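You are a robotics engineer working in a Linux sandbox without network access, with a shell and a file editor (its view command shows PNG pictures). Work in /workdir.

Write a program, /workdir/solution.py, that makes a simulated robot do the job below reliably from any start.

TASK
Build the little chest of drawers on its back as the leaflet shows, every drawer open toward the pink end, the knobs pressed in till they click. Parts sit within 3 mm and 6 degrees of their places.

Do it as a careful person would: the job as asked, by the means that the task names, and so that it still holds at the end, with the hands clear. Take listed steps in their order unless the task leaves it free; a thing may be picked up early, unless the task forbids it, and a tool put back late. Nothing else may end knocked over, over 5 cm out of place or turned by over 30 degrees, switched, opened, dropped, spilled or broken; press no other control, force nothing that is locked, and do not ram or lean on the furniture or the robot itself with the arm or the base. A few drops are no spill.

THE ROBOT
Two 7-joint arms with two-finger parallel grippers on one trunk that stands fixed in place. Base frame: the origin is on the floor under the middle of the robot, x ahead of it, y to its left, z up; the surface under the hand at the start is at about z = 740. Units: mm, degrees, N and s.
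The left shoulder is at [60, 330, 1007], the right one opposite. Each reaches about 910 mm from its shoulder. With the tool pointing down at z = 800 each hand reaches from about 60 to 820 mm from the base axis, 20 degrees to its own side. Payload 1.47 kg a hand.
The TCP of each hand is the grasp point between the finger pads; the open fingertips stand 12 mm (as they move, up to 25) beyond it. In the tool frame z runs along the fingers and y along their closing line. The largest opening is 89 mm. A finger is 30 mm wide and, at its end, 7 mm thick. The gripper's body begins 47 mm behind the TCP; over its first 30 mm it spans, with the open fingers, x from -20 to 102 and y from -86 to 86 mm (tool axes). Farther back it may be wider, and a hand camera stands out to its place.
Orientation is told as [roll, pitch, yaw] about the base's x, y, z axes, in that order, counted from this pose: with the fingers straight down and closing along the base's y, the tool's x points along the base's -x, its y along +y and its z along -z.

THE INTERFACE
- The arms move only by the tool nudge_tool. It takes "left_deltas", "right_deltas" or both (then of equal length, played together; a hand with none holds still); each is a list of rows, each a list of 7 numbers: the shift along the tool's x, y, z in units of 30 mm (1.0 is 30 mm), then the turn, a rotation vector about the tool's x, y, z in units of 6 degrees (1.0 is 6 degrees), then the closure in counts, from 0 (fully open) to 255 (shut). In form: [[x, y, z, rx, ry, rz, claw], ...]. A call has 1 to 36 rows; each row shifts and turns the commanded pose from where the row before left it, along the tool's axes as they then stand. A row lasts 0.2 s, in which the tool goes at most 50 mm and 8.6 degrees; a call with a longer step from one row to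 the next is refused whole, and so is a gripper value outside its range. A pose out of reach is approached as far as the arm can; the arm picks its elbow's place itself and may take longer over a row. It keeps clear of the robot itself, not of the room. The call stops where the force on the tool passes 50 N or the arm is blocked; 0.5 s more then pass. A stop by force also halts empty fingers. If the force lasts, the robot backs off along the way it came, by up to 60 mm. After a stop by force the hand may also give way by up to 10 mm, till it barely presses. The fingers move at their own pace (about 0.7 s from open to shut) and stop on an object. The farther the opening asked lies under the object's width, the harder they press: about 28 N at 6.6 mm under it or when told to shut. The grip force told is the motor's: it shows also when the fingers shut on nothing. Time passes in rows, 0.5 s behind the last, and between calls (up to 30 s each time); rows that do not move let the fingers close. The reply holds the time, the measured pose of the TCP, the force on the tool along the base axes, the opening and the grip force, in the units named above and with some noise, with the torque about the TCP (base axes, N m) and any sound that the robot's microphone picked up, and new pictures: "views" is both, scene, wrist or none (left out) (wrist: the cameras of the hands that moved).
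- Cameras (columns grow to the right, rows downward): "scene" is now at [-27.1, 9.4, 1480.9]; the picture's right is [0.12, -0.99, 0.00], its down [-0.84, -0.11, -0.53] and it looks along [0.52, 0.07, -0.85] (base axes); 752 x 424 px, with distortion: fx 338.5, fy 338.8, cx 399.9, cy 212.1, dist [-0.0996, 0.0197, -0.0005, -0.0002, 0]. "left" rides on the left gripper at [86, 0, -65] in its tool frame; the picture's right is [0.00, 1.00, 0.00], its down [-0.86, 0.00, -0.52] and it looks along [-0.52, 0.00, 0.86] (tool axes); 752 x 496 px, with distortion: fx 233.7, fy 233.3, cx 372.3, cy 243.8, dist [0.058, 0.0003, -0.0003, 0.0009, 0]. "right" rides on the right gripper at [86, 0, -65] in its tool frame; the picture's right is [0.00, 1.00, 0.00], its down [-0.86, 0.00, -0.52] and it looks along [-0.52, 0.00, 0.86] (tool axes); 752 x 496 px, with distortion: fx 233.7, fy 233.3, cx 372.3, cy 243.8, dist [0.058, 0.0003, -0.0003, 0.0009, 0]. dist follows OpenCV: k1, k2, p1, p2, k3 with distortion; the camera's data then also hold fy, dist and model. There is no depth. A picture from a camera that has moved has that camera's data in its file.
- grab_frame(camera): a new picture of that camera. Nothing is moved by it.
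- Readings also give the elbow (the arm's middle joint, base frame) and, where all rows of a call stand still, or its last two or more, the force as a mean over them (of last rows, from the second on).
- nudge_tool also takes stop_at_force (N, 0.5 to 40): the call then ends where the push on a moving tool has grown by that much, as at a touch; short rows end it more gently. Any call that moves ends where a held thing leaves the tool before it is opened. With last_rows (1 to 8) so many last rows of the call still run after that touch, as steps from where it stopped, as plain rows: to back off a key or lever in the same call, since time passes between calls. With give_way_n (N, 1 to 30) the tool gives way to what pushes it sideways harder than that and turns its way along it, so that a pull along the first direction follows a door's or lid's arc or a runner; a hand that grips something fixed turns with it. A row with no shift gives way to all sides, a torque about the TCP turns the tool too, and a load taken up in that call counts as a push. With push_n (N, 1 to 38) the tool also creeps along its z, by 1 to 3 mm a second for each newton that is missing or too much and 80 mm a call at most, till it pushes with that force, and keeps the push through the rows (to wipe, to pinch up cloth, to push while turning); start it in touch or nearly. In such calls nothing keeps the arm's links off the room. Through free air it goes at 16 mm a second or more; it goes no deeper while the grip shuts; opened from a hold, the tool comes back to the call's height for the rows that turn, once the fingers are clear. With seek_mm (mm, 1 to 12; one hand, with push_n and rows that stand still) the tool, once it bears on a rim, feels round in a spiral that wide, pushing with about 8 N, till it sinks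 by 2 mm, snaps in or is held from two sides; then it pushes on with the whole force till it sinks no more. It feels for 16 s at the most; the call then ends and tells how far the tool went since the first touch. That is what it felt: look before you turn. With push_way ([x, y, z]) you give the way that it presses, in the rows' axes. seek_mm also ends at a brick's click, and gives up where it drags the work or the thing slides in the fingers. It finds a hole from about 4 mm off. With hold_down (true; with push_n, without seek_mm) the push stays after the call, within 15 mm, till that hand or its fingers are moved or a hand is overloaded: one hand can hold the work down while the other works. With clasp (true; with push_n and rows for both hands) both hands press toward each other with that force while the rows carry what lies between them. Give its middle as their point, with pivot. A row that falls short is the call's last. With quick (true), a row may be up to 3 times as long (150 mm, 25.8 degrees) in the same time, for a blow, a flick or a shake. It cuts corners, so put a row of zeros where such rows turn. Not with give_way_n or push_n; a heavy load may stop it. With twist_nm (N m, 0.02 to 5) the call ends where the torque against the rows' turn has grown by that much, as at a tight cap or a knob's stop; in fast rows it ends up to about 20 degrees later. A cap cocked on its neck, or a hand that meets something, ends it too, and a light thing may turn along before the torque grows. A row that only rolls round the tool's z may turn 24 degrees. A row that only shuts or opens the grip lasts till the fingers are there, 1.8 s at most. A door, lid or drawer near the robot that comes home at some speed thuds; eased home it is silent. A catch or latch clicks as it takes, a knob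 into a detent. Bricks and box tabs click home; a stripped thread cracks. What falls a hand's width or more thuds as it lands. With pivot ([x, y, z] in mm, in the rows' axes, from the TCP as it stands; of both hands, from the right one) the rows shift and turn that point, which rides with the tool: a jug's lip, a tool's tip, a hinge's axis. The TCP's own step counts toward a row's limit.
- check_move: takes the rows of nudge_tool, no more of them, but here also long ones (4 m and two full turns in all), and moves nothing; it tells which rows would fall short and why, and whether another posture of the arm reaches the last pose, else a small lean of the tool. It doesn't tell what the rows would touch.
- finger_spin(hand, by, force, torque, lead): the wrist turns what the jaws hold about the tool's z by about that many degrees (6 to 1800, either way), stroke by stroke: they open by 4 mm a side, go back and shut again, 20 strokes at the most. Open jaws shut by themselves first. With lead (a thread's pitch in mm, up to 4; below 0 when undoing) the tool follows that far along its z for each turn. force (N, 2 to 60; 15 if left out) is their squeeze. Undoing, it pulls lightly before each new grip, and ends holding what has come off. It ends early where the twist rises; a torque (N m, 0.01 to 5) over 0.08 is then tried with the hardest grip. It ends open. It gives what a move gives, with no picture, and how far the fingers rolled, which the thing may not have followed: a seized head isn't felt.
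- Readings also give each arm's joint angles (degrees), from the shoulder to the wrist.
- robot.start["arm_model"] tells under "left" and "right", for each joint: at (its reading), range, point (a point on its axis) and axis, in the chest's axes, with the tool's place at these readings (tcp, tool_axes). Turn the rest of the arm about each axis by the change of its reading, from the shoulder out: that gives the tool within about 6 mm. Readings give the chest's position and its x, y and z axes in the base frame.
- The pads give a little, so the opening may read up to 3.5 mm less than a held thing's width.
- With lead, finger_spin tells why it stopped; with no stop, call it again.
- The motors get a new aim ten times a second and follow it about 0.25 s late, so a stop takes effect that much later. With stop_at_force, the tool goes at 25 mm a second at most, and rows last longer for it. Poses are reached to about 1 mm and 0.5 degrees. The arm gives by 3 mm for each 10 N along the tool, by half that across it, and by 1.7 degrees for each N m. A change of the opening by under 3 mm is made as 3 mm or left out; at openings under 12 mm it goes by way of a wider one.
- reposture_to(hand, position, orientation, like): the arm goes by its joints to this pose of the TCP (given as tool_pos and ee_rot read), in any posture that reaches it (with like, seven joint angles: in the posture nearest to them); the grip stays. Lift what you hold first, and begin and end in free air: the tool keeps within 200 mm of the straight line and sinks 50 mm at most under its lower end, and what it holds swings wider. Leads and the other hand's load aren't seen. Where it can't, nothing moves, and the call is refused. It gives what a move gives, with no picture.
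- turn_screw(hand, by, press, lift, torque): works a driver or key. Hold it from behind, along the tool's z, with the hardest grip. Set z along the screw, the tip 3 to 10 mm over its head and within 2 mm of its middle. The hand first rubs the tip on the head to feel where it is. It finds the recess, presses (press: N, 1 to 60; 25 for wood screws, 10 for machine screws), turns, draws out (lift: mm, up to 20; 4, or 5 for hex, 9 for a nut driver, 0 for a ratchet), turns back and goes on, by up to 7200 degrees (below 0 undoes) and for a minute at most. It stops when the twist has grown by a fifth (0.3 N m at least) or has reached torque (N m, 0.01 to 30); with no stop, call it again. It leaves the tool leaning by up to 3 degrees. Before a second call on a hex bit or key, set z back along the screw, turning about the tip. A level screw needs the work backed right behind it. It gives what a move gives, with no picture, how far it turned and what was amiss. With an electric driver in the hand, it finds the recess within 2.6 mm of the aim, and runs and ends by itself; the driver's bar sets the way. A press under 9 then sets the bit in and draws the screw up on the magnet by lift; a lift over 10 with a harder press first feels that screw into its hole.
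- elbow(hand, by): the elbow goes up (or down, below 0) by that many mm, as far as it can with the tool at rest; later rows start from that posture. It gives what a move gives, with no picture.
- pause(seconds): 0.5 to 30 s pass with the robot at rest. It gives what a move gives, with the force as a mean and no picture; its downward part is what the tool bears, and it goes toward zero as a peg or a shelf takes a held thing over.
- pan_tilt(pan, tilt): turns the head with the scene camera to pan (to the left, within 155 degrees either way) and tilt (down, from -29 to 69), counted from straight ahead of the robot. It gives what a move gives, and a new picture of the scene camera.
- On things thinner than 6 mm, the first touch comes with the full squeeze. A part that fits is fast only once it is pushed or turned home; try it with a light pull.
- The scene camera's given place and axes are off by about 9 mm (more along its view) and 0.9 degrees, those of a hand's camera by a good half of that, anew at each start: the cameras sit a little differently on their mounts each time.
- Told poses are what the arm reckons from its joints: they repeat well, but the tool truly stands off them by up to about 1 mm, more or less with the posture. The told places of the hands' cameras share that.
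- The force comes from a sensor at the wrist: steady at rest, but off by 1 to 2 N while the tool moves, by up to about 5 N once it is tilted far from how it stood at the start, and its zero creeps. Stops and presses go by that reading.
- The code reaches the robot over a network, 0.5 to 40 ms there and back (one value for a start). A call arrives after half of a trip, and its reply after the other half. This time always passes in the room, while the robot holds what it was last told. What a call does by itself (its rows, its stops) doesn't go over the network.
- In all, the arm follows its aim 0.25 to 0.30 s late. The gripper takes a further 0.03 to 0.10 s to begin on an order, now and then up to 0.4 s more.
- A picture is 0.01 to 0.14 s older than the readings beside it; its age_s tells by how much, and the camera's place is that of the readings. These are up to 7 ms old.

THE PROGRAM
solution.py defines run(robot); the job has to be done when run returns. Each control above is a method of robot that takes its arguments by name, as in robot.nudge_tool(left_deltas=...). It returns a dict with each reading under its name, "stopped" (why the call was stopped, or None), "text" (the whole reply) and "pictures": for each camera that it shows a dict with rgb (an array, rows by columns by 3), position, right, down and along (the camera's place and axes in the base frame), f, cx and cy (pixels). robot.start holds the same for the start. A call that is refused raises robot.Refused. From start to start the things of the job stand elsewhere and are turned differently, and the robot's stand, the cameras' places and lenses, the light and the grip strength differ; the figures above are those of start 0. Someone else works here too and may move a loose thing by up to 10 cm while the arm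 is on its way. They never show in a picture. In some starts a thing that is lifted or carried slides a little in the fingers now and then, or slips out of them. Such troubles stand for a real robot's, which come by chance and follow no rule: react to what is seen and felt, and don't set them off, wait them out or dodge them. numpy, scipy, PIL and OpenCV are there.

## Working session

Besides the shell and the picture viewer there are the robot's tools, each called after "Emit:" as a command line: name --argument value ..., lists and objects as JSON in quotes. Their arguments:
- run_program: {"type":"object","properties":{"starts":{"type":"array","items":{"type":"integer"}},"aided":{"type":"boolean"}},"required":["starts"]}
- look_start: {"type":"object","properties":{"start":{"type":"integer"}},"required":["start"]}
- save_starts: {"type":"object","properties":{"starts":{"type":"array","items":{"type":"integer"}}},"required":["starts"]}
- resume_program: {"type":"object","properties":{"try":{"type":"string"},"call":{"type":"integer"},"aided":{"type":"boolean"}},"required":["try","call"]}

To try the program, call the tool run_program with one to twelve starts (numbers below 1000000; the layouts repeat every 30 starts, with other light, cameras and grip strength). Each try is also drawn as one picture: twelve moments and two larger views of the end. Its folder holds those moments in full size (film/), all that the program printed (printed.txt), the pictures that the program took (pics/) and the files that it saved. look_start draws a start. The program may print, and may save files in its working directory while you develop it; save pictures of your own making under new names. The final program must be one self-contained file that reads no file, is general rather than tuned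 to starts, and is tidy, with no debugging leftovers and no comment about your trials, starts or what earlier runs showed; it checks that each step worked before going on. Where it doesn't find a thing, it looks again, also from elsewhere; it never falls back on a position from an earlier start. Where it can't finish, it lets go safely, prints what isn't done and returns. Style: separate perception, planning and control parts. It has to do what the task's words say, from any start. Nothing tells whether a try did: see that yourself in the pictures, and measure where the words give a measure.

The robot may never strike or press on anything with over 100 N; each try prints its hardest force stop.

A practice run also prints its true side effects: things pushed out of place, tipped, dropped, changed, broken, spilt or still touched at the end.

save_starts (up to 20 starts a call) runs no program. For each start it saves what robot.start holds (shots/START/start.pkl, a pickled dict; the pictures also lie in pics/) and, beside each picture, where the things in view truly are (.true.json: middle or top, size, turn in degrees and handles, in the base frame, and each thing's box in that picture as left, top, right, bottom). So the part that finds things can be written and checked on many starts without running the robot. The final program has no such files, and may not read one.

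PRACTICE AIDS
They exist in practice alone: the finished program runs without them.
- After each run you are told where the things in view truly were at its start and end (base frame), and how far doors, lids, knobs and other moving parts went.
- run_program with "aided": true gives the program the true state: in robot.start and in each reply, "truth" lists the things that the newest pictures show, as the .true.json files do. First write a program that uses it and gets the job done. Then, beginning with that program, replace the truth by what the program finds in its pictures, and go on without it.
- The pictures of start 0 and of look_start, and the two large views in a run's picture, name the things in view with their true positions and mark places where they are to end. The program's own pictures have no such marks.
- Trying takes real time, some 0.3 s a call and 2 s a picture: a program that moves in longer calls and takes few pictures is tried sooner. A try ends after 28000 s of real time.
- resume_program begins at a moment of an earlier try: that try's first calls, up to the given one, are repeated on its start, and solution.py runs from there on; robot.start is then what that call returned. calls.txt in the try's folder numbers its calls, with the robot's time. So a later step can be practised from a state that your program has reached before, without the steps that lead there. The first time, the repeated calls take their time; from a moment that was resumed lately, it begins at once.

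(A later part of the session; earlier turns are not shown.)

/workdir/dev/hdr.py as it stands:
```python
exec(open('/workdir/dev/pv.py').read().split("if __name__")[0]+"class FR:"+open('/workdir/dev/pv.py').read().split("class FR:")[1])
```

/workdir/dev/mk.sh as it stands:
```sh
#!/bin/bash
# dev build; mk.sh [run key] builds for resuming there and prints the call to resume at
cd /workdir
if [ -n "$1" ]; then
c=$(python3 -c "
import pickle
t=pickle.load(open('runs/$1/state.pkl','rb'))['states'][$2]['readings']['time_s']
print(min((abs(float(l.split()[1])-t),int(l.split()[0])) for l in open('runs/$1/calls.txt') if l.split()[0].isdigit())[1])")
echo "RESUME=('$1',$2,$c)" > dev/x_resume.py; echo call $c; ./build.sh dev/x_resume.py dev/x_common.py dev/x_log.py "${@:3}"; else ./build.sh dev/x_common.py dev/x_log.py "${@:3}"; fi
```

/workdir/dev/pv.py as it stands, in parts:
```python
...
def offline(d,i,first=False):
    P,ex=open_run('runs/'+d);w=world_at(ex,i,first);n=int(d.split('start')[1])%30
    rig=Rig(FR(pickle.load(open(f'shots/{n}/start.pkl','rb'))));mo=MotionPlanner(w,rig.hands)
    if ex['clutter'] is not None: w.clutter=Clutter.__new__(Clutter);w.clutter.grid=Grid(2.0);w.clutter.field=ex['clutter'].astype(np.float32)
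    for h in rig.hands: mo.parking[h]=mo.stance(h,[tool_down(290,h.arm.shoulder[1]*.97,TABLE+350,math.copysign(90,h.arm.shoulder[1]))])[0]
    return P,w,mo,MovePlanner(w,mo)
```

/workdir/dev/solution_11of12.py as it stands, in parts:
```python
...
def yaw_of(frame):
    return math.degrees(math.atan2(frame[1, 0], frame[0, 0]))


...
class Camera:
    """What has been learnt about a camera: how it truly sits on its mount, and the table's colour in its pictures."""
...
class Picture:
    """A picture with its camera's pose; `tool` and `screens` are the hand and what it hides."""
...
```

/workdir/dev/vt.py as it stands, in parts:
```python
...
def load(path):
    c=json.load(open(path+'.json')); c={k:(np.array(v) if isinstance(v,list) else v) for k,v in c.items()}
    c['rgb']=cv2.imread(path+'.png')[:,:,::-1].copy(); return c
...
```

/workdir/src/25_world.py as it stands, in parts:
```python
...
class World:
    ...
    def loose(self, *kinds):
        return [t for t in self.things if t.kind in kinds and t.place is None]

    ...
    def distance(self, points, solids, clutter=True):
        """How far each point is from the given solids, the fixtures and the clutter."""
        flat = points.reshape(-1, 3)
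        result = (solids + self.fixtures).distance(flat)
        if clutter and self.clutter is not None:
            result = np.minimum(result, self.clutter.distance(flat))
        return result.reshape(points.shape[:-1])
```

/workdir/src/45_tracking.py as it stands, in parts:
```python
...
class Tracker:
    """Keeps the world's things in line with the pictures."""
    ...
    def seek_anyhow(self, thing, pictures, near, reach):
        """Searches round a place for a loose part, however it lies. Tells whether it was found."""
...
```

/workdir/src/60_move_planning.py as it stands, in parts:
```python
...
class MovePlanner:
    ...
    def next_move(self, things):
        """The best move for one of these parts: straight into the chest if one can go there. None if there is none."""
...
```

```bash
cd /workdir && cp solution.py dev/solution_final_a.py && cat dev/x_common.py dev/x_log.py dev/pv.py dev/lg.sh && dev/mk.sh
```

```text
import pickle
np.set_printoptions(suppress=True,precision=2,linewidth=200)
KINDS={'gold chest back':'back','blue chest sleeve':'sleeve','two-slot divider':'long divider','one-slot divider':'cross divider','drawer knob':'knob'}
def truth_things(items):
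    out=[]
    for t in items:
        c=np.array(t['centre'],float);n=t['name']
        if n=='drawer knob':
            a=rotation((0,0,t['yaw']))[:,0];F=pose(c-6.5*a,np.array([UP,np.cross(-a,UP),-a]).T);out.append(Thing('knob',F))
        elif n in KINDS or n.endswith('little drawer'):
            k=KINDS.get(n,'drawer');out.append(Thing(k,flat_pose(c[0],c[1],c[2]-t['size'][2]/2,t['yaw']),n.split()[0] if k=='drawer' else None))
    return out
def truth_world(items):
    w=World();w.things=[];seen=set()
    for t in truth_things(items):
        key=tuple(np.round(t.middle))
        if key not in seen: seen.add(key);w.things.append(t)
    l=w.find('long divider');x0,y0=l[0].pose[:2,3] if l else (489,300)
    w.fixtures=Boxes.spanning((-400,1400,y0+180,y0+400,0,2500),(x0+39,x0+79,y0-520,y0-302,740,752))+Boxes.spanning((0,200,-203,203,0,290)).moved(shift(x0+130,y0-142,740)@turn(y=25))
    return w
def travel(pl,h,target,also=()):
    q,c=pl.stance(h,[target,*also],h.opening,h.cargo)
    if q is None: print('no stance',h.side,target[:3,3]);return False
    r=pl.route(h,q)
    if r is None: print('no route');return False
    t0=h.rig.readings['time_s']
    for k,j in enumerate(r):
        s=h.reposture(j,target if k==len(r)-1 else None)
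        if s or np.abs(h.joints-j).max()>4: print('  rep',s,j,h.joints-j)
    print(h.side,'at',target[:3,3],'q',np.round(q),'cost %.1f'%c,'n',len(r),'dt %.1f'%(h.rig.readings['time_s']-t0))
    return True
def err(h,T=None):
    T=h.aim if T is None else T
    return np.r_[h.tool[:3,3]-T[:3,3],rotation_vector(h.tool[:3,:3]@T[:3,:3].T)]
LOG=[]
_init=Picture.__init__
def _logged(self,data,camera,tool=None,screens=None):
    _init(self,data,camera,tool,screens);self.index=len(LOG)
    LOG.append(dict(position=np.array(data['position']),tool=tool,screens=(self.screens.frames,self.screens.halves),correction=camera.correction.copy()))
def dump_log(extra=None): pickle.dump((LOG,extra),open('log.pkl','wb'))
Picture.__init__=_logged

import time as _time, traceback as _tb
_out=open('dev.txt','w');_state={'rig':None,'n':0,'truth':None,'job':None};SNAP=[]
def note(*a):
    r=_state['rig'];_out.write('%4d %4.0fs cpu%4.0f p%-3d '%(_state['n'],r.readings['time_s'] if r else 0,_time.process_time(),len(LOG)-1)+' '.join(str(x) for x in a)+'\n');_out.flush()
def vec(F): return np.r_[F[:3,3],rotation_vector(F)]
def short(s): return None if not s else s[:75]
_call=Rig.call
def call(self,control,**k):
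    _state['rig']=self;_state['n']+=1
    try: r=_call(self,control,**k)
    except Failed as e: _state['n']-=1;note('REFUSED',str(e)[25:90],k.get('hand') and self.readings[k['hand']+'_joint angles'],np.round(k.get('like',0)),np.round(k.get('position',0)),np.round(k.get('orientation',0)));raise
    t=r.get('truth')
    if t: _state['truth']=t['things'] if isinstance(t,dict) else t
    h=re.findall(r"^heard: (.*)",r.get('text',''),re.M)
    if h: note('HEARD',h)
    h=re.findall(r'^(.*(?:leant|struck|rammed|touched|bump).*)$',r.get('text',''),re.M)
    if h: note('LEANT',h)
    if r.get('stopped') and 'as much as was asked' not in r['stopped']: note('STOP',control,r['stopped'][:160])
    return r
Rig.call=call
def terr(thing,F=None):
    F=thing.pose if F is None else F
    try: c=[t for t in truth_things(_state['truth'] or []) if t.kind==thing.kind and t.colour==thing.colour]
    except Exception: return ''
    if not c: return ''
    m=apply(F,thing.shape.middle);t=min(c,key=lambda t:np.linalg.norm(t.middle-m))
    return 'terr %s %.1f'%(m-t.middle,wrap(yaw_of(F)-yaw_of(t.pose),360 if thing.kind=='drawer' else 180) if thing.kind!='knob' else gap(F,t.pose)[1])
def wrapm(cls,name,fmt,before=None):
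    f=getattr(cls,name)
    def g(self,*a,**k):
        b=before(self,*a,**k) if before else None
        r=f(self,*a,**k)
        s=fmt(self,r,b,*a,**k)
        if s: note(s)
        return r
    setattr(cls,name,g)
def snap(tag):
    j=_state['job'];SNAP.append((len(LOG)-1,tag,[(t.kind,t.colour,t.pose.copy(),t.place,t.lost) for t in j.world.things]))
_fit0=Tracker._fit
def _fit1(self,*a,**k):
    r=_fit0(self,*a,**k);_state['merit']=r[1];return r
Tracker._fit=_fit1
wrapm(Tracker,'follow',lambda s,r,b,t,p:(snap('follow'),f'follow {t} {r} m{_state["merit"]:.2f} d{gap(b,t.pose)[0]:.1f}/{gap(b,t.pose)[1]:.1f} {terr(t)} {_state.pop("uneven","")}')[1],lambda s,t,p:t.pose.copy())
wrapm(Tracker,'seek',lambda s,r,b,t,*a:(snap('seek'),f'seek {t} {r} {t.middle} up{t.pose[2,:3]} {terr(t)}')[1])
wrapm(Tracker,'held_pose',lambda s,r,b,t,p,o:(snap('held'),f'held{len(p)} {t} d{vec(shift(z=-15)@inverse(p[0].tool)@r@inverse(b)@p[0].tool@shift(z=15))} {terr(t,r)}')[1],lambda s,t,p,o:t.pose.copy())
wrapm(Tracker,'height_over_seat',lambda s,r,b,t,p:f'height {t} {r}')
def _pl(s,r,b,t,*a):
    if r is None: return 'PLAN none' if t else None
    G=GRIPS[r.thing.kind]
    return f'PLAN {r.action} {r.thing} {r.thing.middle} {r.hand.side} g{G.index(r.grip) if r.grip in G else "-"} c{r.cost:.1f} '+(f'place {r.place[:2,3]} {yaw_of(r.place):.0f}' if r.place is not None else f'spot {r.spot[:3,3]}')+(f' HANDOVER g{G.index(r.second)}' if r.second else '')
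wrapm(MovePlanner,'next_move',_pl);wrapm(MovePlanner,'onward',_pl)
_ff=Tracker._fit_freely
def _ff1(self,*a):
    r=_ff(self,*a);_state.setdefault('free',[]).append(round(float(r[1]),2));return r
Tracker._fit_freely=_ff1
wrapm(Tracker,'seek_anyhow',lambda s,r,b,t,p,n,re:(snap('anyhow'),f'anyhow {t} {r} {t.middle} up{t.pose[2,:3]} {terr(t)} P{[x.index for x in p]} near{n.round()} {_state.pop("free",0)}')[1])
_fu=face_unevenness
def face_unevenness(p,F,side,sc):
    r=_fu(p,F,side,sc)
    if r is not None: _state.setdefault('uneven',set()).add(round(r,3))
    return r
def _mv(s,r,b,*t,**k):
    if 'stop_at_force' in k: return f'  guard {k["stop_at_force"]} {"stop" if r else "free"} err{err(s,t[-1])} F{s.force}'
wrapm(Hand,'move',_mv)
wrapm(Hand,'press',lambda s,r,b,f,**k:f'  press {f} {k} d{s.tool[:3,3]-b} F{s.force}',lambda s,*a,**k:s.tool[:3,3])
wrapm(Hand,'set_opening',lambda s,r,b,o:f'  shut {s.opening} g{s._reading("finger_force")}' if o<b-3 and (o==0 or s._reading('finger_force')>3) else None,lambda s,o:s.opening)
wrapm(Scout,'travel',lambda s,r,b,h,t,*a,**k:f'  at {h.side} {t[:3,3].round()} q{h.joints.round()}' if a else None)
_cal=calibrate_on_holes
def calibrate_on_holes(p,d):
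    r=_cal(p,d);note('calibrated',r,[vec(c.correction) for c in dict.fromkeys(x.camera for x in p)]);return r
_F=Failed.__init__
def _Fi(self,m):
    _F(self,m)
    if 'was refused' not in m: note('FAILED',m[:200]);snap('failed')
Failed.__init__=_Fi
_J=Job.__init__
def _Ji(self,robot): _J(self,robot);_state['job']=self
Job.__init__=_Ji
STATES={}
def cams_of(j): return dict(scene=j.rig.head,left=j.rig.hands[0].camera,right=j.rig.hands[1].camera)
def save_state(j):
    w=j.world;m=j.scout.motion
    STATES[_state['n']]=dict(things=[(t.kind,t.colour,t.pose.copy(),t.place,t.lost) for t in w.things],cams={k:(c.correction,c.table_colour) for k,c in cams_of(j).items()},
        hands=[(h.aim,h.claw,m.parking[h]) for h in j.rig.hands],nviews=len(CL)-1,readings={k:v for k,v in j.rig.readings.items() if k not in('pictures','truth')})
CL=[]
wrapm(Clutter,'add',lambda s,r,b,*a:CL.append((np.packbits(s.bare>0.6),s.seen.copy())))
def plain_views(j): return CL
_st=Job._step
def _step(self,*a,**k):
    if all(h.load is None for h in self.rig.hands): save_state(self);note('STATE',_state['n'])
    try: return _st(self,*a,**k)
    except (ArithmeticError,ValueError,cv2.error): note('Error',_tb.format_exc());raise
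Job._step=_step
if 'RESUME' in globals():
    _S=pickle.load(open(f'/workdir/runs/{RESUME[0]}/state.pkl','rb'));_R=_S['states'][RESUME[1]];_state['n']=RESUME[2]
    _Ri=Rig.__init__
    def _Ri2(self,robot):
        class W:
            start=_R['readings'];Refused=robot.Refused
            def __getattr__(s,k): return getattr(robot,k)
        _Ri(self,W());_state['rig']=self
    Rig.__init__=_Ri2
    def _restore(self):
        j=_state['job'];w=j.world;cams=cams_of(j)
        for t,(k,c,F,pl,lost) in zip(w.things,_R['things']): t.pose,t.place,t.lost=F,pl,lost
        if not any(x[0]=='rack' for x in _R['things']):
            D=[F for k,c,F,pl,lost in _S['states'][min(_S['states'])]['things'] if k in DIVIDERS];w.rack.pose=flat_pose(*np.mean(D,0)[:2,3],TABLE,yaw_of(D[0]));w.rack.lost=False
        w.extent=_S['extent'];w.fixtures=Boxes(*_S['fixtures'])
        for h,(aim,claw,park) in zip(j.rig.hands,_R['hands']): h.aim,h.claw=aim,claw;self.motion.parking[h]=park
        for k,c in cams.items(): c.correction,c.table_colour=_R['cams'][k]
        c=w.clutter=Clutter([],w);b,c.seen=_S['views'][_R['nviews']];c.bare[:]=np.unpackbits(b)[:c.bare.size].reshape(c.bare.shape)
        w.clutter.add([],w)
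    Scout.survey=_restore
_stage0=Job._stage
def _stage1(self,kind):
    if 'RESUME' in globals() and not self.world.loose(kind) and not _state.get('began'): return True
    _state['began']=True
    return _stage0(self,kind) and kind!=globals().get('STOP_AFTER')
Job._stage=_stage1
_run=run
def run(robot):
    try: _run(robot)
    except Exception: note(_tb.format_exc());print('EXC',_tb.format_exc()[-300:])
    finally:
        w=_state['job'].world;note('END',__import__('resource').getrusage(0).ru_maxrss//1000,'MB',[str(t) for t in w.things if t.place is None])
        pickle.dump(dict(states=STATES,views=plain_views(_state['job']),extent=w.extent,fixtures=(w.fixtures.frames,w.fixtures.halves)),open('state.pkl','wb'))
        dump_log(dict(snap=SNAP,extent=w.extent,fixtures=(w.fixtures.frames,w.fixtures.halves),clutter=None if w.clutter is None else w.clutter.field.astype(np.float16)))
# usage: pv.py run idx[,idx..] [k] [crop x0,y0,x1,y1] [noov]
exec(open('dev/base.py').read())
class Lazy:
    def __init__(s,d):
        s.log,s.ex=pickle.load(open(d+'/log.pkl','rb'));s.files=[];k=0
        files=[(f[:-5],np.array(json.load(open(f))['position'])) for f in sorted(glob.glob(d+'/pics/*.json'),key=lambda f:(int(os.path.basename(f).split('_')[0]),f)) if 'true' not in f]
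        for e in s.log:
            c=[i for i,(f,p) in enumerate(files) if np.abs(p-e['position']).max()<.06 and (i>=k or 'pics/000' in f)]
            s.files.append(files[c[0]][0] if c else None);k=max(k,c[0]+1) if c else k
        try: s.cams=list(pickle.load(open(d+'/state.pkl','rb'))['states'].values())[0]['cams']
        except Exception: s.cams={}
    def __len__(s): return len(s.log)
    def __getitem__(s,i):
        e,f=s.log[i],s.files[i];c=Camera();c.correction=e['correction'];name=f.split('_')[-1]
        if name in s.cams: c.table_colour=s.cams[name][1]
        p=Picture(vt.load(f),c,e['tool'],Boxes(*e['screens']));p.name=name;p.file=f;p.index=i;return p
def open_run(d):
    P=Lazy(d);return P,P.ex
def world_at(ex,i,first=False):
    s=[x for x in ex['snap'] if x[0]<=i];s=s[-1] if not first else [x for x in ex['snap'] if x[0]>=i][0]
    w=World();w.things=[];w.extent=ex['extent'];w.fixtures=Boxes(*ex['fixtures'])
    for k,c,F,pl,lost in s[2]: t=Thing(k,F,c,lost);t.place=pl;w.things.append(t)
    w.rack=(w.find('rack') or [w.rack])[0]
    return w
if __name__=='__main__' and len(sys.argv)>2 and sys.argv[0].endswith('pv.py'):
    P,ex=open_run('runs/'+sys.argv[1]);k=int(sys.argv[3]) if len(sys.argv)>3 else 1;box=[int(v) for v in sys.argv[4].split(',')] if len(sys.argv)>4 and ',' in sys.argv[4] else None;ims=[]
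    for i in map(int,sys.argv[2].split(',')):
        w=world_at(ex,i);p=P[i];it=[] if 'noov' in sys.argv else [(t.shape,t.pose,w.solids([t]).grown(-.2)) if t.kind!='knob' else apply(t.pose,[(0,0,0),(0,0,-17.5)]) for t in w.things if not t.lost]
        ims.append(overlay(p,it,k,box,0.8))
    vt.save('v/a.png',grid(ims,min(len(ims),max(1,1600//ims[0].shape[1]))))
class FR:
    def __init__(s,st): s.start=st
def offline(d,i,first=False):
    P,ex=open_run('runs/'+d);w=world_at(ex,i,first);n=int(d.split('start')[1])%30
    rig=Rig(FR(pickle.load(open(f'shots/{n}/start.pkl','rb'))));mo=MotionPlanner(w,rig.hands)
    if ex['clutter'] is not None: w.clutter=Clutter.__new__(Clutter);w.clutter.grid=Grid(2.0);w.clutter.field=ex['clutter'].astype(np.float32)
    for h in rig.hands: mo.parking[h]=mo.stance(h,[tool_down(290,h.arm.shoulder[1]*.97,TABLE+350,math.copysign(90,h.arm.shoulder[1]))])[0]
    return P,w,mo,MovePlanner(w,mo)
#!/bin/bash
# lg.sh run [from call] [to call] [all]: the log without the routine lines
pat="follow|seek |STATE|calibrated|free err|  at |height "; [ -n "$4" ] && pat="STATE|calibrated|free err|follow (pink|teal|white|long|cross)|height (pink|teal|white|long|cross|sleeve)"
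awk -v a=${2:-0} -v b=${3:-99999} '$1>=a && $1<=b' /workdir/runs/$1/dev.txt | grep -vE "$pat" | sed -E 's/ +[0-9]+s cpu +[0-9]+ / /; s/ P\[.*//; s/ +/ /g; s/\[ /[/g; s/ \]/]/g' | head -${N:-70} | cut -c1-150
3167 solution.py
```

```bash
cd /workdir && cat src/50_motion_planning.py src/25_world.py src/35_room.py
```

```text
# ======================================================================================
# Planning: room for the hand and the arm, postures, and routes between them
# ======================================================================================

HAND_DOWN = np.diag([-1.0, 1.0, -1.0])


def tool_down(x, y, z, yaw):
    return flat_pose(x, y, z, yaw) @ pose(axes=HAND_DOWN)


def backed(tool, distance):
    return tool @ shift(z=-distance)


def vantage(point, yaw, height, slant):
    """The tool's pose at that height over the table for a picture of a point, seen with that slope from upright."""
    return tool_down(point[0], point[1], TABLE + height, yaw) @ shift(x=slant * (height + 35) - 86)


def posture_cost(joints):
    """Prefers a raised elbow and joints well inside their ranges."""
    def beyond(values, limit):
        return np.maximum(values - limit, 0)

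    q = joints.T
    return ((q[2] / 60) ** 2 + (beyond(np.abs(q[0]), 70) / 40) ** 2 + (beyond(np.abs(q[6]), 135) / 15) ** 2
            + (beyond(np.abs(q[4]), 140) / 20) ** 2 + (beyond(-q[5], 60) / 20) ** 2 + (beyond(q[5], 125) / 20) ** 2
            + (beyond(q[3], 150) / 15) ** 2 + (beyond(-q[3], -50) / 20) ** 2 + (beyond(-q[1], 45) / 25) ** 2)


class MotionPlanner:
    """Answers where a hand fits, how its arm can stand there, and how it gets there.

    `parking` holds each arm's joint angles for waiting."""

    def __init__(self, world, hands):
        self.world, self.hands = world, hands
        self.parking, self._dice = {}, np.random.default_rng(0)

    def room_for(self, shape, frame, skip=(), clutter=True):
        """How far a shape at that pose keeps from everything but the table and the things skipped."""
        points = apply(frame, shape.skin)
        if points[:, 2].min() < TABLE - 0.5:
            return points[:, 2].min() - TABLE
        near = [t for t in self.world.things
                if t not in skip and not t.lost and np.linalg.norm(t.middle - frame[:3, 3]) < 260]
        room = self.world.distance(points, self.world.solids(skip, near=frame[:3, 3]), clutter).min()
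        if near:
            room = min(room, shape.boxes.moved(frame).distance(np.concatenate([t.skin for t in near])).min())
        return room

    def room_for_hand(self, tools, opening, skip=(), clutter=True):
        return min(self.room_for(hand_shape(round(opening)), tool, skip, clutter) for tool in tools)

    def room_aloft(self, tools, opening, skip):
        """The hand's room where a part may also have been moved under it unseen."""
        lowest = apply_each(np.array(tools), hand_shape(round(opening)).skin)[..., 2].min()
        return min(self.room_for_hand(tools, opening, skip), lowest - TABLE - DEPTH)

    def other(self, hand):
        return self.hands[1 - self.hands.index(hand)]

    @staticmethod
    def _outline(tools, opening, cargo):
        """Points on the hand and its cargo for each of the tool's poses."""
        points = hand_shape(round(opening)).skin[::5]
        if cargo is not None:
            points = np.vstack([points, apply(cargo[1], cargo[0].shape.hull.surface(30.0))])
        return apply_each(tools, points)

    def room_for_arm(self, hand, joints, opening, cargo=None, whole=False):
        """For rows of joint angles: the arm's distance from the room and the robot; if `whole`, the hand's too."""
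        tools, balls = hand.arm.body(joints)
        radii = ARM_BALLS[:, 4]
        outline = self._outline(tools, opening, cargo)
        solids = self.world.solids([h.load for h in self.hands] + [cargo and cargo[0]], coarse=True)
        room = (np.minimum(self.world.distance(balls, solids), balls[:, :, 2] - TABLE) - radii).min(1)
        if whole:
            room = np.minimum(room, np.minimum(self.world.distance(outline, solids), outline[:, :, 2] - TABLE).min(1))

        def apart(points, sizes, others, other_sizes):
            distances = np.linalg.norm(points[:, :, None] - others[:, None], axis=3)
            return (distances - np.reshape(sizes, (-1, 1)) - other_sizes).min((1, 2))

        other = self.other(hand)
        other_tool, other_balls = other.arm.body(other.joints if whole else self.parking.get(other, other.joints))
        other_hand = hand_shape(round(other.opening)).boxes.moved(other_tool[0]) + STAND
        if other.load is not None:
            other_hand += other.load.shape.hull.moved(other_tool[0] @ other.grip)
        rooms = [room, apart(balls, radii, other_balls, radii), apart(outline, 0, other_balls, radii),
                 apart(outline, 0, balls[:, :8], radii[:8]), apart(balls[:, 9:], radii[9:], balls[:, :2], radii[:2]),
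                 other_hand.distance(outline.reshape(-1, 3)).reshape(len(tools), -1).min(1),
                 (other_hand.distance(balls[:, 2:].reshape(-1, 3)).reshape(len(tools), -1) - radii[2:]).min(1)]
        return np.min(rooms, 0)

    def stance(self, hand, tools, opening=WIDEST, cargo=None, beside=False):
        """The best posture at the first pose from which the arm goes straight on to the others, and its cost.

        The other arm is taken to be parked, unless this one is to stand `beside` it."""
        if np.linalg.norm(tools[-1][:3, 3] - hand.arm.shoulder) > 920:
            return None, math.inf
        options = [hand.arm.postures(tool) for tool in tools]
        if not all(len(o) for o in options):
            return None, math.inf
        first = options[0][np.argsort(posture_cost(options[0]))[:160:2]]
        cost, current = np.zeros(len(first)), first
        for others in [first] + options[1:]:
            jumps = np.linalg.norm(current[:, None] - others[None], axis=2)
            current = others[jumps.argmin(1)]
            room = self.room_for_arm(hand, current, opening, cargo, beside)
            cost = np.maximum(cost, posture_cost(current) + (np.maximum(50 - room, 0) / 18) ** 2)
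            cost[(room < 10) | (jumps.min(1) > 70)] = math.inf
        best = np.argmin(cost + np.linalg.norm(first - hand.joints, axis=1) / 400)
        return (first[best], cost[best]) if cost[best] < 12 else (None, math.inf)

    def lookout(self, hand, point, yaw, height, slant):
        """The tool's pose nearest to that vantage which the arm reaches with ease; None if there is none."""
        for share, swing in itertools.product(np.arange(0, 0.6, 0.06), (0, 25, -25)):
            tool = vantage(point + share * (hand.arm.shoulder - point), yaw + swing, height, slant)
            if self.room_for_hand([tool], WIDEST) > 30 and self.stance(hand, [tool])[1] < 3:
                return tool
        return None

    def side_view(self, hand, board, leaning):
        """The posture from which the hand's camera sees the face of a board in the other hand; None if there is none.

        A hand that leans toward the board brings its camera nearer than one that hangs beside it."""
        best = None, 6.0
        for swing, side in itertools.product((0, 25, -25, 50, -50)[:3 if leaning else 5], (90, -90)):
            yaw = yaw_of(board.pose) + side + swing
            beside = tool_down(*board.middle[:2], TABLE + 115, yaw) @ shift(x=-120 - 1.3 * abs(swing))
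            near = [beside @ turn(y=62), beside @ shift(x=-25) @ turn(y=45)]
            for tool in near if leaning else [vantage(board.middle, yaw, height, 1.4) for height in (160, 200)]:
                if self.room_for_hand([tool], WIDEST, [board]) > 20:
                    joints, cost = self.stance(hand, [tool], beside=True)
                    best = min(best, (joints, cost + abs(swing) / 25), key=lambda option: option[1])
        return best[0]

    def toucher(self, point):
        """The hand and the tool's pose for touching a point from above with the shut fingertips."""
        tools = [tool_down(*point, yaw) @ shift(z=-fingertip(0)) for yaw in range(0, 360, 30)]

        def cost(hand, tool):
            room = self.room_for_hand([raised(tool, 20)], 0)
            return self.stance(hand, [raised(tool, 60), tool], 0)[1] + max(20 - room, 0)

        return min(itertools.product(self.hands, tools), key=lambda option: cost(*option))

    def route(self, hand, goal, attempt=0):
        """Postures that lead the arm by its joints to the goal, clear of everything; None if none is found."""
        start, cargo = hand.joints, hand.cargo
        ends = self.room_for_arm(hand, np.array([start, goal]), hand.opening, cargo, True)

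        def steps(a, b, size):
            return np.linspace(a, b, int(np.abs(b - a).max() / size) + 2)

        def free(stops):
            path = np.concatenate([steps(a, b, 4.0) for a, b in zip(stops, stops[1:])])
            away = [np.abs(path - end).max(1) for end in (start, goal)]
            needed = np.min([np.full(len(path), 22.0)] + [e - 3 + 0.5 * a for e, a in zip(ends, away)], 0)
            return (self.room_for_arm(hand, path, hand.opening, cargo, True) > needed).all()

        def lifted(joints, height):
            options = hand.arm.postures(raised(hand.arm.body(joints)[0][0], height))
            return options[np.linalg.norm(options - joints, axis=1).argmin()] if len(options) else joints

        def candidates():
            yield []
            for height in (60, 140):
                yield [lifted((start + goal) / 2, height)]
                yield [lifted(start, height), lifted(goal, height)]
            low, high = hand.arm.limits[:, 0] + 12, hand.arm.limits[:, 1] - 12
            for k in range(150):
                middle = np.clip((start + goal) / 2 + self._dice.normal(0, 12 + k / 5, 7), low, high)
                yield [lifted(start, 60), middle, lifted(goal, 60)] if k % 2 else [middle]

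        for vias in itertools.islice(candidates(), attempt, None):
            stops = [start] + vias + [goal]
            if free(stops):
                return [q for a, b in zip(stops, stops[1:]) for q in steps(a, b, 100.0)[1:]]
        return None


class Thing:
    """A part of the kit. `place` is its pose in the back's axes once it is built in; `lost` if its pose is stale.

    `troubles` counts the steps with it that failed, and `missed` lists the grips that failed as it lies or is held."""

    def __init__(self, kind, frame, colour=None, lost=False):
        self.kind, self.pose, self.colour, self.place = kind, frame, colour, None
        self.shape, self.lost, self.troubles, self.missed = SHAPES[kind], lost, 0, []

    def __str__(self):
        return f"{self.colour} {self.kind}" if self.kind == "drawer" else self.kind

    @property
    def middle(self):
        return apply(self.pose, self.shape.middle)

    @property
    def skin(self):
        return apply(self.pose, self.shape.skin)


class World:
    """What is known of the room: the parts, the wall and leaflets, and the low clutter on the table."""

    def __init__(self):
        self.things = [Thing(kind, np.eye(4), colour, lost=True) for kind, colour, count in KIT for _ in range(count)]
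        self.find("back")[0].place = np.eye(4)
        self.rack = self.find("rack")[0]
        self.extent, self.fixtures, self.clutter = None, Boxes(), None

    def on_table(self, points, margin=0.0):
        x0, x1, y0, y1 = np.array(self.extent) + margin * np.array([1, -1, 1, -1])
        return (points[..., 0] > x0) & (points[..., 0] < x1) & (points[..., 1] > y0) & (points[..., 1] < y1)

    def find(self, kind):
        return [t for t in self.things if t.kind == kind]

    def loose(self, *kinds):
        return [t for t in self.things if t.kind in kinds and t.place is None]

    @property
    def chest(self):
        """The back and all that is built into it."""
        return [t for t in self.things if t.place is not None]

    @property
    def base(self):
        """The part from which the chest's places are reckoned: the sleeve once it is in, until then the back."""
        return next(t for t in self.find("sleeve") + self.find("back") if t.place is not None)

    def seat(self, place):
        """The pose of a place of the chest."""
        return self.base.pose @ inverse(self.base.place) @ place

    def places_for(self, thing):
        """The free places of the chest that a part may take, in the back's axes."""
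        if thing.kind == "drawer":
            places = [shift(x, ROWS[thing.colour], FLOOR) for x in (-COLUMN, COLUMN)]
        elif thing.kind == "knob":
            places = [shift(x, y, FLOOR + DEPTH + KNOB_COLLAR) @ turn(z=yaw)
                      for x in (-COLUMN, COLUMN) for y in ROWS.values() for yaw in range(0, 360, 15)]
        elif thing.kind == "cross divider":
            places = [flat_pose(0, y, FLOOR, yaw) for y in (-ROW / 2, ROW / 2) for yaw in (0, 180)]
        else:
            places = [flat_pose(0, 0, FLOOR, yaw) for yaw in ((0, 180) if thing.kind == "sleeve" else (90, -90))]
        taken = [t.place for t in self.chest if t.kind == thing.kind]
        return [place for place in places if all(np.linalg.norm((place - other)[:2, 3]) > 10 for other in taken)]

    def place_reached(self, thing):
        """The free place that a loose part has sunk so far into that it can be pressed home; None if there is none."""
        proud = 3.0 if thing.kind == "sleeve" else 0.55 * ENTRY[thing.kind]
        for place in self.places_for(thing):
            offset = inverse(self.seat(place)) @ thing.pose
            aside, askew = np.linalg.norm(offset[:2, 3]), np.linalg.norm(rotation_vector(offset))
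            if aside < 3 and askew < 8 and offset[2, 3] < proud:
                return place
        return None

    def solids(self, skip=(), coarse=False, near=None, above=-math.inf):
        """The boxes of the things, or their hulls if `coarse`; only of those near a point and above a height."""
        boxes = Boxes()
        for thing in self.things:
            if thing not in skip and not thing.lost and (near is None or np.linalg.norm(thing.middle - near) < 260):
                hull = thing.shape.hull.moved(thing.pose)
                if thing.middle[2] + np.abs(thing.pose[2, :3]) @ thing.shape.half > above:
                    boxes += hull if coarse else thing.shape.boxes.moved(thing.pose)
        return boxes

    def distance(self, points, solids, clutter=True):
        """How far each point is from the given solids, the fixtures and the clutter."""
        flat = points.reshape(-1, 3)
        result = (solids + self.fixtures).distance(flat)
        if clutter and self.clutter is not None:
            result = np.minimum(result, self.clutter.distance(flat))
        return result.reshape(points.shape[:-1])

# ======================================================================================
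# Perception: the room
# ======================================================================================

LEAFLET_LEAN, LEAFLET_LENGTH = 29.0, 345.0
CLUTTER_HEIGHT = 42.0


class Grid:
    """Square cells over the table, indexed [x, y]."""

    def __init__(self, cell, x=(160.0, 1000.0), y=(-640.0, 680.0)):
        self.cell, self.origin = cell, np.array([x[0], y[0]])
        self.xs, self.ys = np.arange(x[0], x[1] + cell / 2, cell), np.arange(y[0], y[1] + cell / 2, cell)

    @staticmethod
    def around(centre, reach, cell):
        reach = math.ceil(reach / cell) * cell
        return Grid(cell, (centre[0] - reach, centre[0] + reach), (centre[1] - reach, centre[1] + reach))

    def at(self, height):
        xs, ys = np.meshgrid(self.xs, self.ys, indexing="ij")
        return np.stack([xs, ys, np.full(xs.shape, height)], -1)


def tally(pictures, points, paints, boxes):
    """For each point: in how many pictures it has one of the paints, and how many have it in open view."""
    results = [p.witness(points, paints, p.open_pixels(boxes)) for p in pictures]
    return np.sum(results, 0)


def leaflet_over(cells):
    """A box for a leaning card, from the points of the table that it hides. Their near edge is its foot."""
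    front = np.array([min(cells[cells[:, 1] == y], key=lambda cell: cell[0]) for y in np.unique(cells[:, 1])])
    front = front[front[:, 0] < front[:, 0].min() + 45]
    slope = np.clip(stats.theilslopes(front[:, 0], front[:, 1])[0], -0.15, 0.15) if len(front) > 1 else 0
    frame = flat_pose(0, 0, TABLE, -math.degrees(math.atan(slope)))
    depths, sides, _ = apply(inverse(frame), cells).T
    sides = sides[depths < depths.min() + 20]
    card = Boxes.spanning((0, 400, sides.min() - 5, sides.max() + 5, -100, LEAFLET_LENGTH))
    return card.moved(frame @ shift(x=depths.min() - 8) @ turn(y=LEAFLET_LEAN))


def measure_room(pictures):
    """The table's extent (x0, x1, y0, y1), and boxes for the walls and the leaflets that stand on it."""
    grid = Grid(4.0, y=(-880.0, 680.0))
    points = grid.at(TABLE)
    bare = ndimage.binary_opening(tally(pictures, points, ["table"], Boxes())[0] > 0.9, np.ones((3, 3)))
    xs, ys = grid.xs[bare.sum(1) > 25], grid.ys[bare.sum(0) > 25]
    if not len(xs) or not len(ys):
        return None, Boxes()
    extent = xs[0], xs[-1], ys[0], ys[-1]
    fixtures = Boxes.spanning((-600, 1500, ys[-1], ys[-1] + 300, 0, 2500), (xs[-1], xs[-1] + 300, -1500, 1500, 0, 2500))
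    paper = (tally(pictures, points, ["white"], Boxes())[0] > 0.9) & ~bare
    paper = ndimage.binary_fill_holes(ndimage.binary_closing(paper, np.ones((3, 3)))) & ~bare
    paper &= (points[..., 0] > xs[0] + 100) & (points[..., 0] < xs[-1] - 20) & (points[..., 1] < ys[-1] - 20)
    labels, count = ndimage.label(ndimage.binary_opening(paper, np.ones((15, 30))))
    for label in range(1, count + 1):
        fixtures += leaflet_over(points[ndimage.binary_dilation(labels == label, iterations=4, mask=paper)])
    return extent, fixtures


def distances_to(mask):
    """For each cell of a stack of layers: how many cells away the nearest set one is."""
    squares = np.full(mask.shape, 1e6, np.float32)
    for k in np.flatnonzero(mask.any((1, 2))):
        flat = cv2.distanceTransform((~mask[k]).astype(np.uint8), cv2.DIST_L2, cv2.DIST_MASK_PRECISE) ** 2
        for n, layer in enumerate(squares):
            np.minimum(layer, flat + int(n - k) ** 2, out=layer)
    return np.sqrt(squares, out=squares)


class Clutter:
    """Whatever else stands on the table, as a field of distances. Space is free where bare table shows through it."""

    def __init__(self, pictures, world):
        self.grid, self.levels = Grid(2.0), np.arange(0, CLUTTER_HEIGHT + 1, 2.0)
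        self.seen = np.zeros((len(self.grid.xs), len(self.grid.ys)), np.float16)
        self.bare = np.zeros(self.levels.shape + self.seen.shape, np.float16)
        self.add(pictures, world)

    def add(self, pictures, world):
        """Takes in more pictures; they have to show the things where the world now has them."""
        points, known = self.grid.at(TABLE), world.solids().grown(2.5)
        table = world.on_table(points) & np.array([world.fixtures.distance(row) > 0 for row in points])
        for picture in pictures:
            mask, doubtful = picture.open_pixels(known), table.copy()
            for level, count in zip(self.levels, self.bare):
                doubtful &= count < 0.6
                bare, seen = picture.witness(points[doubtful] + level * UP, ["table"], mask)
                count[doubtful] += bare
                self.seen[doubtful] += seen * (level == 0)
        filled = ndimage.binary_opening((self.bare[0] < 0.6) & (self.seen > 0.9), np.ones((3, 3)))
        solid = np.pad(np.logical_and.accumulate(self.bare < 0.6) & filled, ((0, 14), (0, 0), (0, 0)))
        depths, cells = distances_to(~solid)[solid], distances_to(solid)
        cells[solid] = 1 - depths
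        self.field = np.moveaxis(self.grid.cell * (cells - 0.5), 0, 2)

    def distance(self, points):
        cells = (points - (*self.grid.origin, TABLE)) / self.grid.cell
        inside = np.clip(cells, 0, np.array(self.field.shape) - 1)
        return (ndimage.map_coordinates(self.field, inside.T, order=1)
                + np.maximum(cells[:, 2] - inside[:, 2], 0) * self.grid.cell * 0.8)
```

Emit:
run_program --starts '[174]' --aided true

```text
start 174: the program ran to its end; ended at 1199 s after 674 calls; force stops 0; side effects: none; picture: runs/068_start174/film.png
truly, at the start (base frame, mm): gold chest back middle [540.0, 118.0, 748.0], turned -18.0 degrees; blue chest sleeve middle [464.0, 305.0, 770.0], turned 167.0 degrees; two-slot divider middle [589.0, 300.0, 776.0], turned -90.0 degrees; one-slot divider middle [626.0, 300.0, 776.0], turned -90.0 degrees; one-slot divider middle [662.0, 300.0, 776.0], turned -90.0 degrees; pink little drawer middle [360.0, 26.0, 770.0], turned -94.0 degrees; pink little drawer middle [435.0, -17.0, 770.0], turned -86.0 degrees; white little drawer middle [526.0, -27.0, 770.0], turned -3.0 degrees; white little drawer middle [529.0, -131.0, 770.0], turned -106.0 degrees; teal little drawer middle [392.0, -171.0, 770.0], turned 135.0 degrees; teal little drawer middle [479.0, -213.0, 770.0], turned -72.0 degrees; drawer knob middle [593.0, -160.0, 747.0], turned 156.0 degrees; drawer knob middle [586.0, -210.0, 747.0], turned 139.0 degrees; drawer knob middle [613.0, -283.0, 747.0], turned -116.0 degrees; drawer knob middle [734.0, -139.0, 747.0], turned -139.0 degrees; drawer knob middle [610.0, -31.0, 747.0], turned 144.0 degrees
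truly, at the end (base frame, mm): gold chest back middle [544.0, 119.0, 748.0], turned -17.0 degrees; blue chest sleeve middle [543.0, 119.0, 773.0], turned 162.0 degrees; two-slot divider middle [543.0, 119.0, 773.0], turned -108.0 degrees; one-slot divider middle [537.0, 99.0, 773.0], turned 162.0 degrees; one-slot divider middle [550.0, 139.0, 773.0], turned 162.0 degrees; pink little drawer middle [528.0, 170.0, 773.0], turned 162.0 degrees; pink little drawer middle [585.0, 150.0, 773.0], turned 162.0 degrees; white little drawer middle [515.0, 128.0, 773.0], turned 163.0 degrees; white little drawer middle [572.0, 110.0, 773.0], turned 163.0 degrees; teal little drawer middle [502.0, 88.0, 773.0], turned 162.0 degrees; teal little drawer middle [558.0, 69.0, 773.0], turned 163.0 degrees; drawer knob middle [572.0, 110.0, 808.0], turned -126.0 degrees; drawer knob middle [515.0, 128.0, 808.0], turned 147.0 degrees; drawer knob middle [585.0, 150.0, 808.0], turned 162.0 degrees; drawer knob middle [502.0, 88.0, 808.0], turned 121.0 degrees; drawer knob middle [528.0, 170.0, 808.0], turned 174.0 degrees
The chest is built.
```

```bash
cd /workdir && grep -nE "PLAN|FAILED" runs/068_start174/dev.txt | grep knob | cut -c1-170; N=40 dev/lg.sh 068_start174 520 680 | tail -40
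```

```text
248: 373  647s cpu  98 p86  PLAN build in knob [ 613.02 -283.98  747.  ] right g0 c0.1 place [-29.5 -43. ] 0
264: 395  694s cpu 105 p90  PLAN build in knob [ 585.46 -209.74  747.  ] right g0 c0.4 place [29.5  0. ] -15
280: 417  733s cpu 113 p94  PLAN set down knob [ 592.86 -160.88  747.  ] right g2 c7.5 spot [ 385. -165.  747.]
292: 437  766s cpu 119 p98  PLAN build in knob [ 387.1 -158.8  747. ] left g0 c0.3 place [-29.5   0. ] 90
311: 465  816s cpu 124 p103 PLAN drag knob [ 675.62 -189.48  747.  ] right g- c11.0 spot [ 670.88 -265.3   747.  ]
321: 491  875s cpu 136 p108 PLAN set down knob [ 667.   -252.58  747.  ] right g4 c8.7 spot [ 385. -165.  747.]
333: 511  911s cpu 141 p112 PLAN build in knob [ 381.  -160.4  747. ] left g0 c0.3 place [-29.5  43. ] 90
352: 539  959s cpu 153 p117 PLAN set down knob [610.56 -31.84 747.  ] right g16 c14.8 spot [ 385. -165.  747.]
364: 563 1006s cpu 157 p121 PLAN build in knob [ 386.5 -169.4  747. ] right g0 c0.3 place [ 29.5 -43. ] 0
380: 585 1042s cpu 163 p125 PLAN drag knob [ 734.58 -139.64  747.  ] right g- c15.8 spot [ 777.31 -148.4   747.  ]
389: 618 1105s cpu 173 p130 PLAN set down knob [ 775.26 -155.72  747.  ] right g12 c9.7 spot [ 385. -165.  747.]
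401: 644 1148s cpu 176 p134 PLAN build in knob [ 385.  -156.4  747. ] left g0 c0.1 place [29.5 43. ] 105
 522 p114 shut 14.0 g18.5
 527 p115 held1 knob d[0.14 0.27 1.12 -0. 0. 0.] terr [0.56 1.2 -1.6] 90.3
 529 p116 held1 knob d[-0.14 0.04 -1.13 -0. -0. 0.] terr [0.77 -0.17 -1.16] 90.4
 531 p116 guard 3 stop err[0.25 -0.68 5.47 -0.16 0.14 -0.04] F[-0.3 1.1 1.]
 533 p117 held1 knob d[-0.11 -0.04 -0.85 0. 0. 0.] terr [0.4 -0.65 -0.08] 90.3
 535 p117 guard 3 stop err[-0.15 -0.58 1.38 0.09 0.26 -0.3] F[-0.6 1.8 1.6]
 536 p117 HEARD ['snap']
 536 p117 STOP nudge_tool stopped in row 3 (left hand): it sank and bears again, or is held from two sides; the commanded pose is now the measured one
 536 p117 press 15 {'seek_mm': 2} d[0.6 0.2 -6.3] F[-0.8 1.5 1.8]
 539 p117 PLAN set down knob [610.56 -31.84 747.] right g16 c14.8 spot [385. -165. 747.]
 551 p119 shut 14.0 g18.6
 556 p120 held1 knob d[0.18 0.68 -0.04 -0. 0. -0.] terr [-2.29 -1.37 0.33] 105.0
 559 p120 guard 3 stop err[-0.44 0.29 1.6 0.1 -0.17 -0.06] F[0.3 0.1 -0.2]
 563 p121 PLAN build in knob [386.5 -169.4 747.] right g0 c0.3 place [29.5 -43.] 0
 571 p123 shut 14.0 g18.1
 577 p124 held1 knob d[0.08 -0.35 0.62 0. -0. 0.] terr [1.19 0.33 -0.29] 90.4
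 579 p125 held1 knob d[0.01 -0.01 0.05 0. -0. -0.] terr [1.34 0.13 -0.09] 90.4
 581 p125 guard 3 stop err[0.08 -0.06 1.97 0.25 -0.08 0.24] F[0.5 -0.6 3.1]
 582 p125 HEARD ['snap']
 582 p125 STOP nudge_tool stopped in row 3 (right hand): it sank and bears again, or is held from two sides; the commanded pose is now the measured on
 582 p125 press 15 {'seek_mm': 2} d[0.3 0.7 -8.5] F[1.2 -0.5 3.5]
 585 p125 PLAN drag knob [734.58 -139.64 747.] right g- c15.8 spot [777.31 -148.4 747.]
 588 p125 shut 0.0 g22.4
 605 p128 anyhow knob True [775.08 -156.04 747.] up[1. 0. 0.] terr [0.08 -1.04 0.] 91.0
 618 p130 anyhow knob True [775.26 -155.72 747.] up[1. 0. 0.] terr [0.26 -0.72 0.] 91.0
 618 p130 PLAN set down knob [775.26 -155.72 747.] right g12 c9.7 spot [385. -165. 747.]
 630 p132 shut 14.0 g19.0
 637 p133 held1 knob d[-1.8 -0.26 0.87 -0. 0. -0.] terr [-0.17 -0.65 -1.38] 88.2
 640 p133 guard 3 stop err[0.24 0.77 0.91 0.2 0. 0.2] F[-0.3 0.4 -0.6]
 644 p134 PLAN build in knob [385. -156.4 747.] left g0 c0.1 place [29.5 43.] 105
 653 p136 shut 14.0 g18.5
 658 p137 held1 knob d[-0.01 0.05 -0.05 0. 0. 0.] terr [0.12 0.62 -0.79] 156.5
 660 p138 held1 knob d[-0.01 0. -0.1 0. 0. 0.] terr [0.17 -0.23 -1.47] 156.4
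 663 p138 HEARD ['snap']
 663 p138 STOP nudge_tool stopped in row 3 (left hand): it sank and bears again, or is held from two sides; the commanded pose is now the measured one
 663 p138 press 15 {'seek_mm': 2} d[0.5 0. -6.2] F[-0.5 0.9 2.4]
 674 p140 END 507 MB ['rack', 'strip']
```

```bash
cd /workdir && cat > /tmp/q1.py <<'E'
exec(open('/workdir/dev/hdr.py').read())
import time
P,w,mo,pl=offline('068_start174',125)
print(w.extent)
for F,h in zip(w.fixtures.frames,w.fixtures.halves): print(F[:3,3],yaw_of(F),h)
k=w.loose('knob')[0];print(k.pose,k.middle)
# knob in the failed run
S=pickle.load(open('runs/068_start174/state.pkl','rb'))
st=S['states'][585]
c=Camera();c.correction,c.table_colour=st['cams']['right']
pics=[Picture(vt.load(f'runs/067_start174/pics/{i}_right'),c) for i in (774,779,782)]
tr=Tracker(w)
print(tr.seek_anyhow(k,pics,k.middle,60),k.middle,k.pose)
t=time.time();m=pl.next_move([k]);print(time.time()-t,m and (m.action,m.cost))
pickle.dump(k.pose,open('/tmp/k174.pkl','wb'))
print('gap to fixture',w.fixtures.distance(k.skin).min(), w.clutter.distance(k.skin).min())
E
python3 /tmp/q1.py; cat src/20_models.py | sed -n 95,200p
```

```text
(np.float64(312.0), np.float64(948.0), np.float64(-880.0), np.float64(484.0))
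[ 450.  634. 1250.] 0.0 [1050.  150. 1250.]
[1098.    0. 1250.] 0.0 [ 150. 1500. 1250.]
[ 922.31 -614.    750.18] 0.0 [200.  195.  222.5]
[937.33 111.62 750.18] 2.0454084888872277 [200.   217.29 222.5 ]
[[ -0.95  -0.3    0.   528.36]
 [  0.3   -0.95  -0.   169.12]
 [  0.    -0.     1.   836.41]
 [  0.     0.     0.     1.  ]] [528.34 169.13 829.91]
True [ 781.72 -140.88  747.  ] [[   0.      1.     -0.07  781.27]
 [  -0.      0.07    1.   -134.4 ]
 [   1.      0.      0.    747.  ]
 [   0.      0.      0.      1.  ]]
10.372711181640625 None
gap to fixture 18.25803551916215 74.26652526855469
    lines += [((x, -1.5, z), (x, 1.5, z)) for x in (-half, half) for z in (0, DEPTH)] * 4
    for a, b in zip(cuts[::2], cuts[1::2]):
        boxes += Boxes.spanning((a, b, -1.5, 1.5, z0, z1))
        lines += [((a, y, open_z), (b, y, open_z)) for y in (-1.5, 1.5)]
    lines += [((x, y, z0 + 3), (x, y, z1 - 3)) for x in cuts[1:-1] for y in (-1.5, 1.5)]
    return Shape(boxes, lines)


def drawer_shape():
    """A box that stands on its rear end, with its knob hole on top and its open side toward -y."""
    a, b, wall, front, bevel = 27.0, 19.0, 2.4, 4.0, 0.2
    boxes = Boxes.spanning((-a, a, -b, b, DEPTH - front, DEPTH), (-a, a, -b, b, 0, wall),
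                           (-a, a, b - wall, b, 0, DEPTH),
                           (-a, wall - a, -b, b, 0, DEPTH), (a - wall, a, -b, b, 0, DEPTH))
    mouth = [(a - wall, -b, wall), (a - wall, -b, DEPTH - front), (wall - a, -b, DEPTH - front), (wall - a, -b, wall)]
    lines = wire_box(a - bevel, b - bevel, bevel, DEPTH - bevel) + list(zip(mouth, mouth[1:] + mouth[:1]))
    return Shape(boxes.grown(-bevel), lines, 2.0)


def knob_shape():
    angles = np.radians(np.arange(0, 360, 18))
    rings = [np.c_[r * np.cos(angles), r * np.sin(angles), np.full(len(angles), z)] for z, r in KNOB_PROFILE]
    boxes = Boxes.spanning((-7, 7, -7, 7, -4.5, 4.5), (-5, 5, -5, 5, -11.5, -4.5), (-2, 2, -2, 2, -17.5, -11.5))
    return Shape(boxes, [], coarseness=7.0, pieces=np.array([np.vstack(pair) for pair in zip(rings, rings[1:])]))


SHAPES = {
    "back": back_shape(),
    "sleeve": sleeve_shape(),
    "long divider": divider_shape(129, *SLOTS["long divider"]),
    "cross divider": divider_shape(118, *SLOTS["cross divider"]),
    "drawer": drawer_shape(),
    "knob": knob_shape(),
    "rack": Shape(Boxes.spanning((-45, 45, -56.5, 56.5, 0, 20)), []),
    "strip": Shape(Boxes.spanning((-110, 110, -18, 18, 0, 12)), wire_box(110, 18, 0, 12)),
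}

DIVIDERS = ("long divider", "cross divider")

WIDEST = 89.0


def fingertip(opening):
    """How far the fingertips stand beyond the TCP."""
    return float(np.interp(opening, (0, 14, 19, 33, 47, 68, 89), (24.2, 25, 25, 24.5, 23, 18.9, 12)))


def finger_boxes(opening):
    """The pads, their brackets and their links, in the tool's axes."""
    tip, inner = fingertip(opening), opening / 2
    spans = [(-15, 15, inner, inner + 7, tip - 45, tip), (-8.5, 8.5, inner + 7, inner + 13, tip - 45, tip - 7),
             (-15, 15, inner, inner + 18, tip - 62, tip - 42), (-9, 9, inner + 8, 56 + 0.34 * opening, -95, tip - 62)]
    return Boxes.spanning(*[(x0, x1, s * y0, s * y1, z0, z1) for x0, x1, y0, y1, z0, z1 in spans for s in (1, -1)])


PALM = Boxes.spanning((-23, 23, -50, 50, -80, -47), (-38, 38, -52, 52, -180, -80), (-57, -30, -17, 17, -135, -73))
CAMERA_BODY = Boxes.spanning((70, 104, -18, 18, -106, -60), (35, 75, -6, 6, -125, -85))


@functools.lru_cache(maxsize=None)
def hand_shape(opening):
    """The whole hand at an opening in whole mm."""
    return Shape(finger_boxes(opening) + PALM + CAMERA_BODY, [], coarseness=16.0)


# Balls that cover the left arm: (joint that carries it, x, y and z from the shoulder with all joints at zero, radius)
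ARM_BALLS = np.array([(2, 0, 0, 130, 64), (3, 10, 0, 220, 58), (3, 52, -12, 293, 56), (4, 52, 66, 293, 53),
                      (4, -22, 66, 335, 52), (4, -25, 15, 375, 54), (5, -25, 0, 440, 48), (5, -25, 15, 510, 50),
                      (5, -25, 55, 570, 45), (5, -25, 55, 635, 46), (6, -25, -5, 635, 46), (6, -101, 0, 635, 54),
                      (6, -101, 0, 690, 44)], float)

# The robot's own stand: the arms' columns and the head's mast
STAND = Boxes.spanning((-10, 130, 260, 400, TABLE, 1080), (-10, 130, -400, -260, TABLE, 1080),
                       (-130, 30, -80, 80, TABLE, 1550))


class Arm:
    """Kinematics of a seven-joint arm with a spherical shoulder and an offset wrist."""

    def __init__(self, model, chest):
        self.limits = np.array(model["range"], float)
        self.limits[5, 0] = -4      # the wrist stays bent one way: the robot carries no load through to the other
        link, points, axes = np.eye(4), [], []
        for at, point, axis in zip(model["at"], np.array(model["point"]), unit(model["axis"])):
            points.append(apply(link, point))
            axes.append(link[:3, :3] @ axis)
            link = link @ pose(point) @ turn(*(-at * axis)) @ pose(-point)
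        self.shoulder = apply(chest, points[0])
        self.balls = ARM_BALLS[:, 1:4] * (1, np.sign(self.shoulder[1]), 1)
        self.signs = np.sign([axis[2 - k % 2] for k, axis in enumerate(axes)])
        self.points = (np.array(points) - points[0]) * (1, 0, 1)
        self.tool = pose((apply(link, model["tcp"]) - points[0]) * (1, 0, 1), np.diag([-1.0, -1.0, 1.0]))

    @staticmethod
    def _turns(axis, angles):
        return Rotation.from_euler(axis, np.reshape(angles, (-1, 1)), degrees=True).as_matrix()

    def links(self, joints):
        """For rows of joint angles: how each of the seven links is moved, indexed [link, row]."""
        angles = np.atleast_2d(joints) * self.signs
        link, result = np.tile(pose(self.shoulder), (len(angles), 1, 1)), []
        for k, point in enumerate(self.points):
            step = np.tile(np.eye(4), (len(angles), 1, 1))
            step[:, :3, :3] = self._turns("zy"[k % 2], angles[:, k])
            step[:, :3, 3] = point - step[:, :3, :3] @ point
            link = link @ step
```

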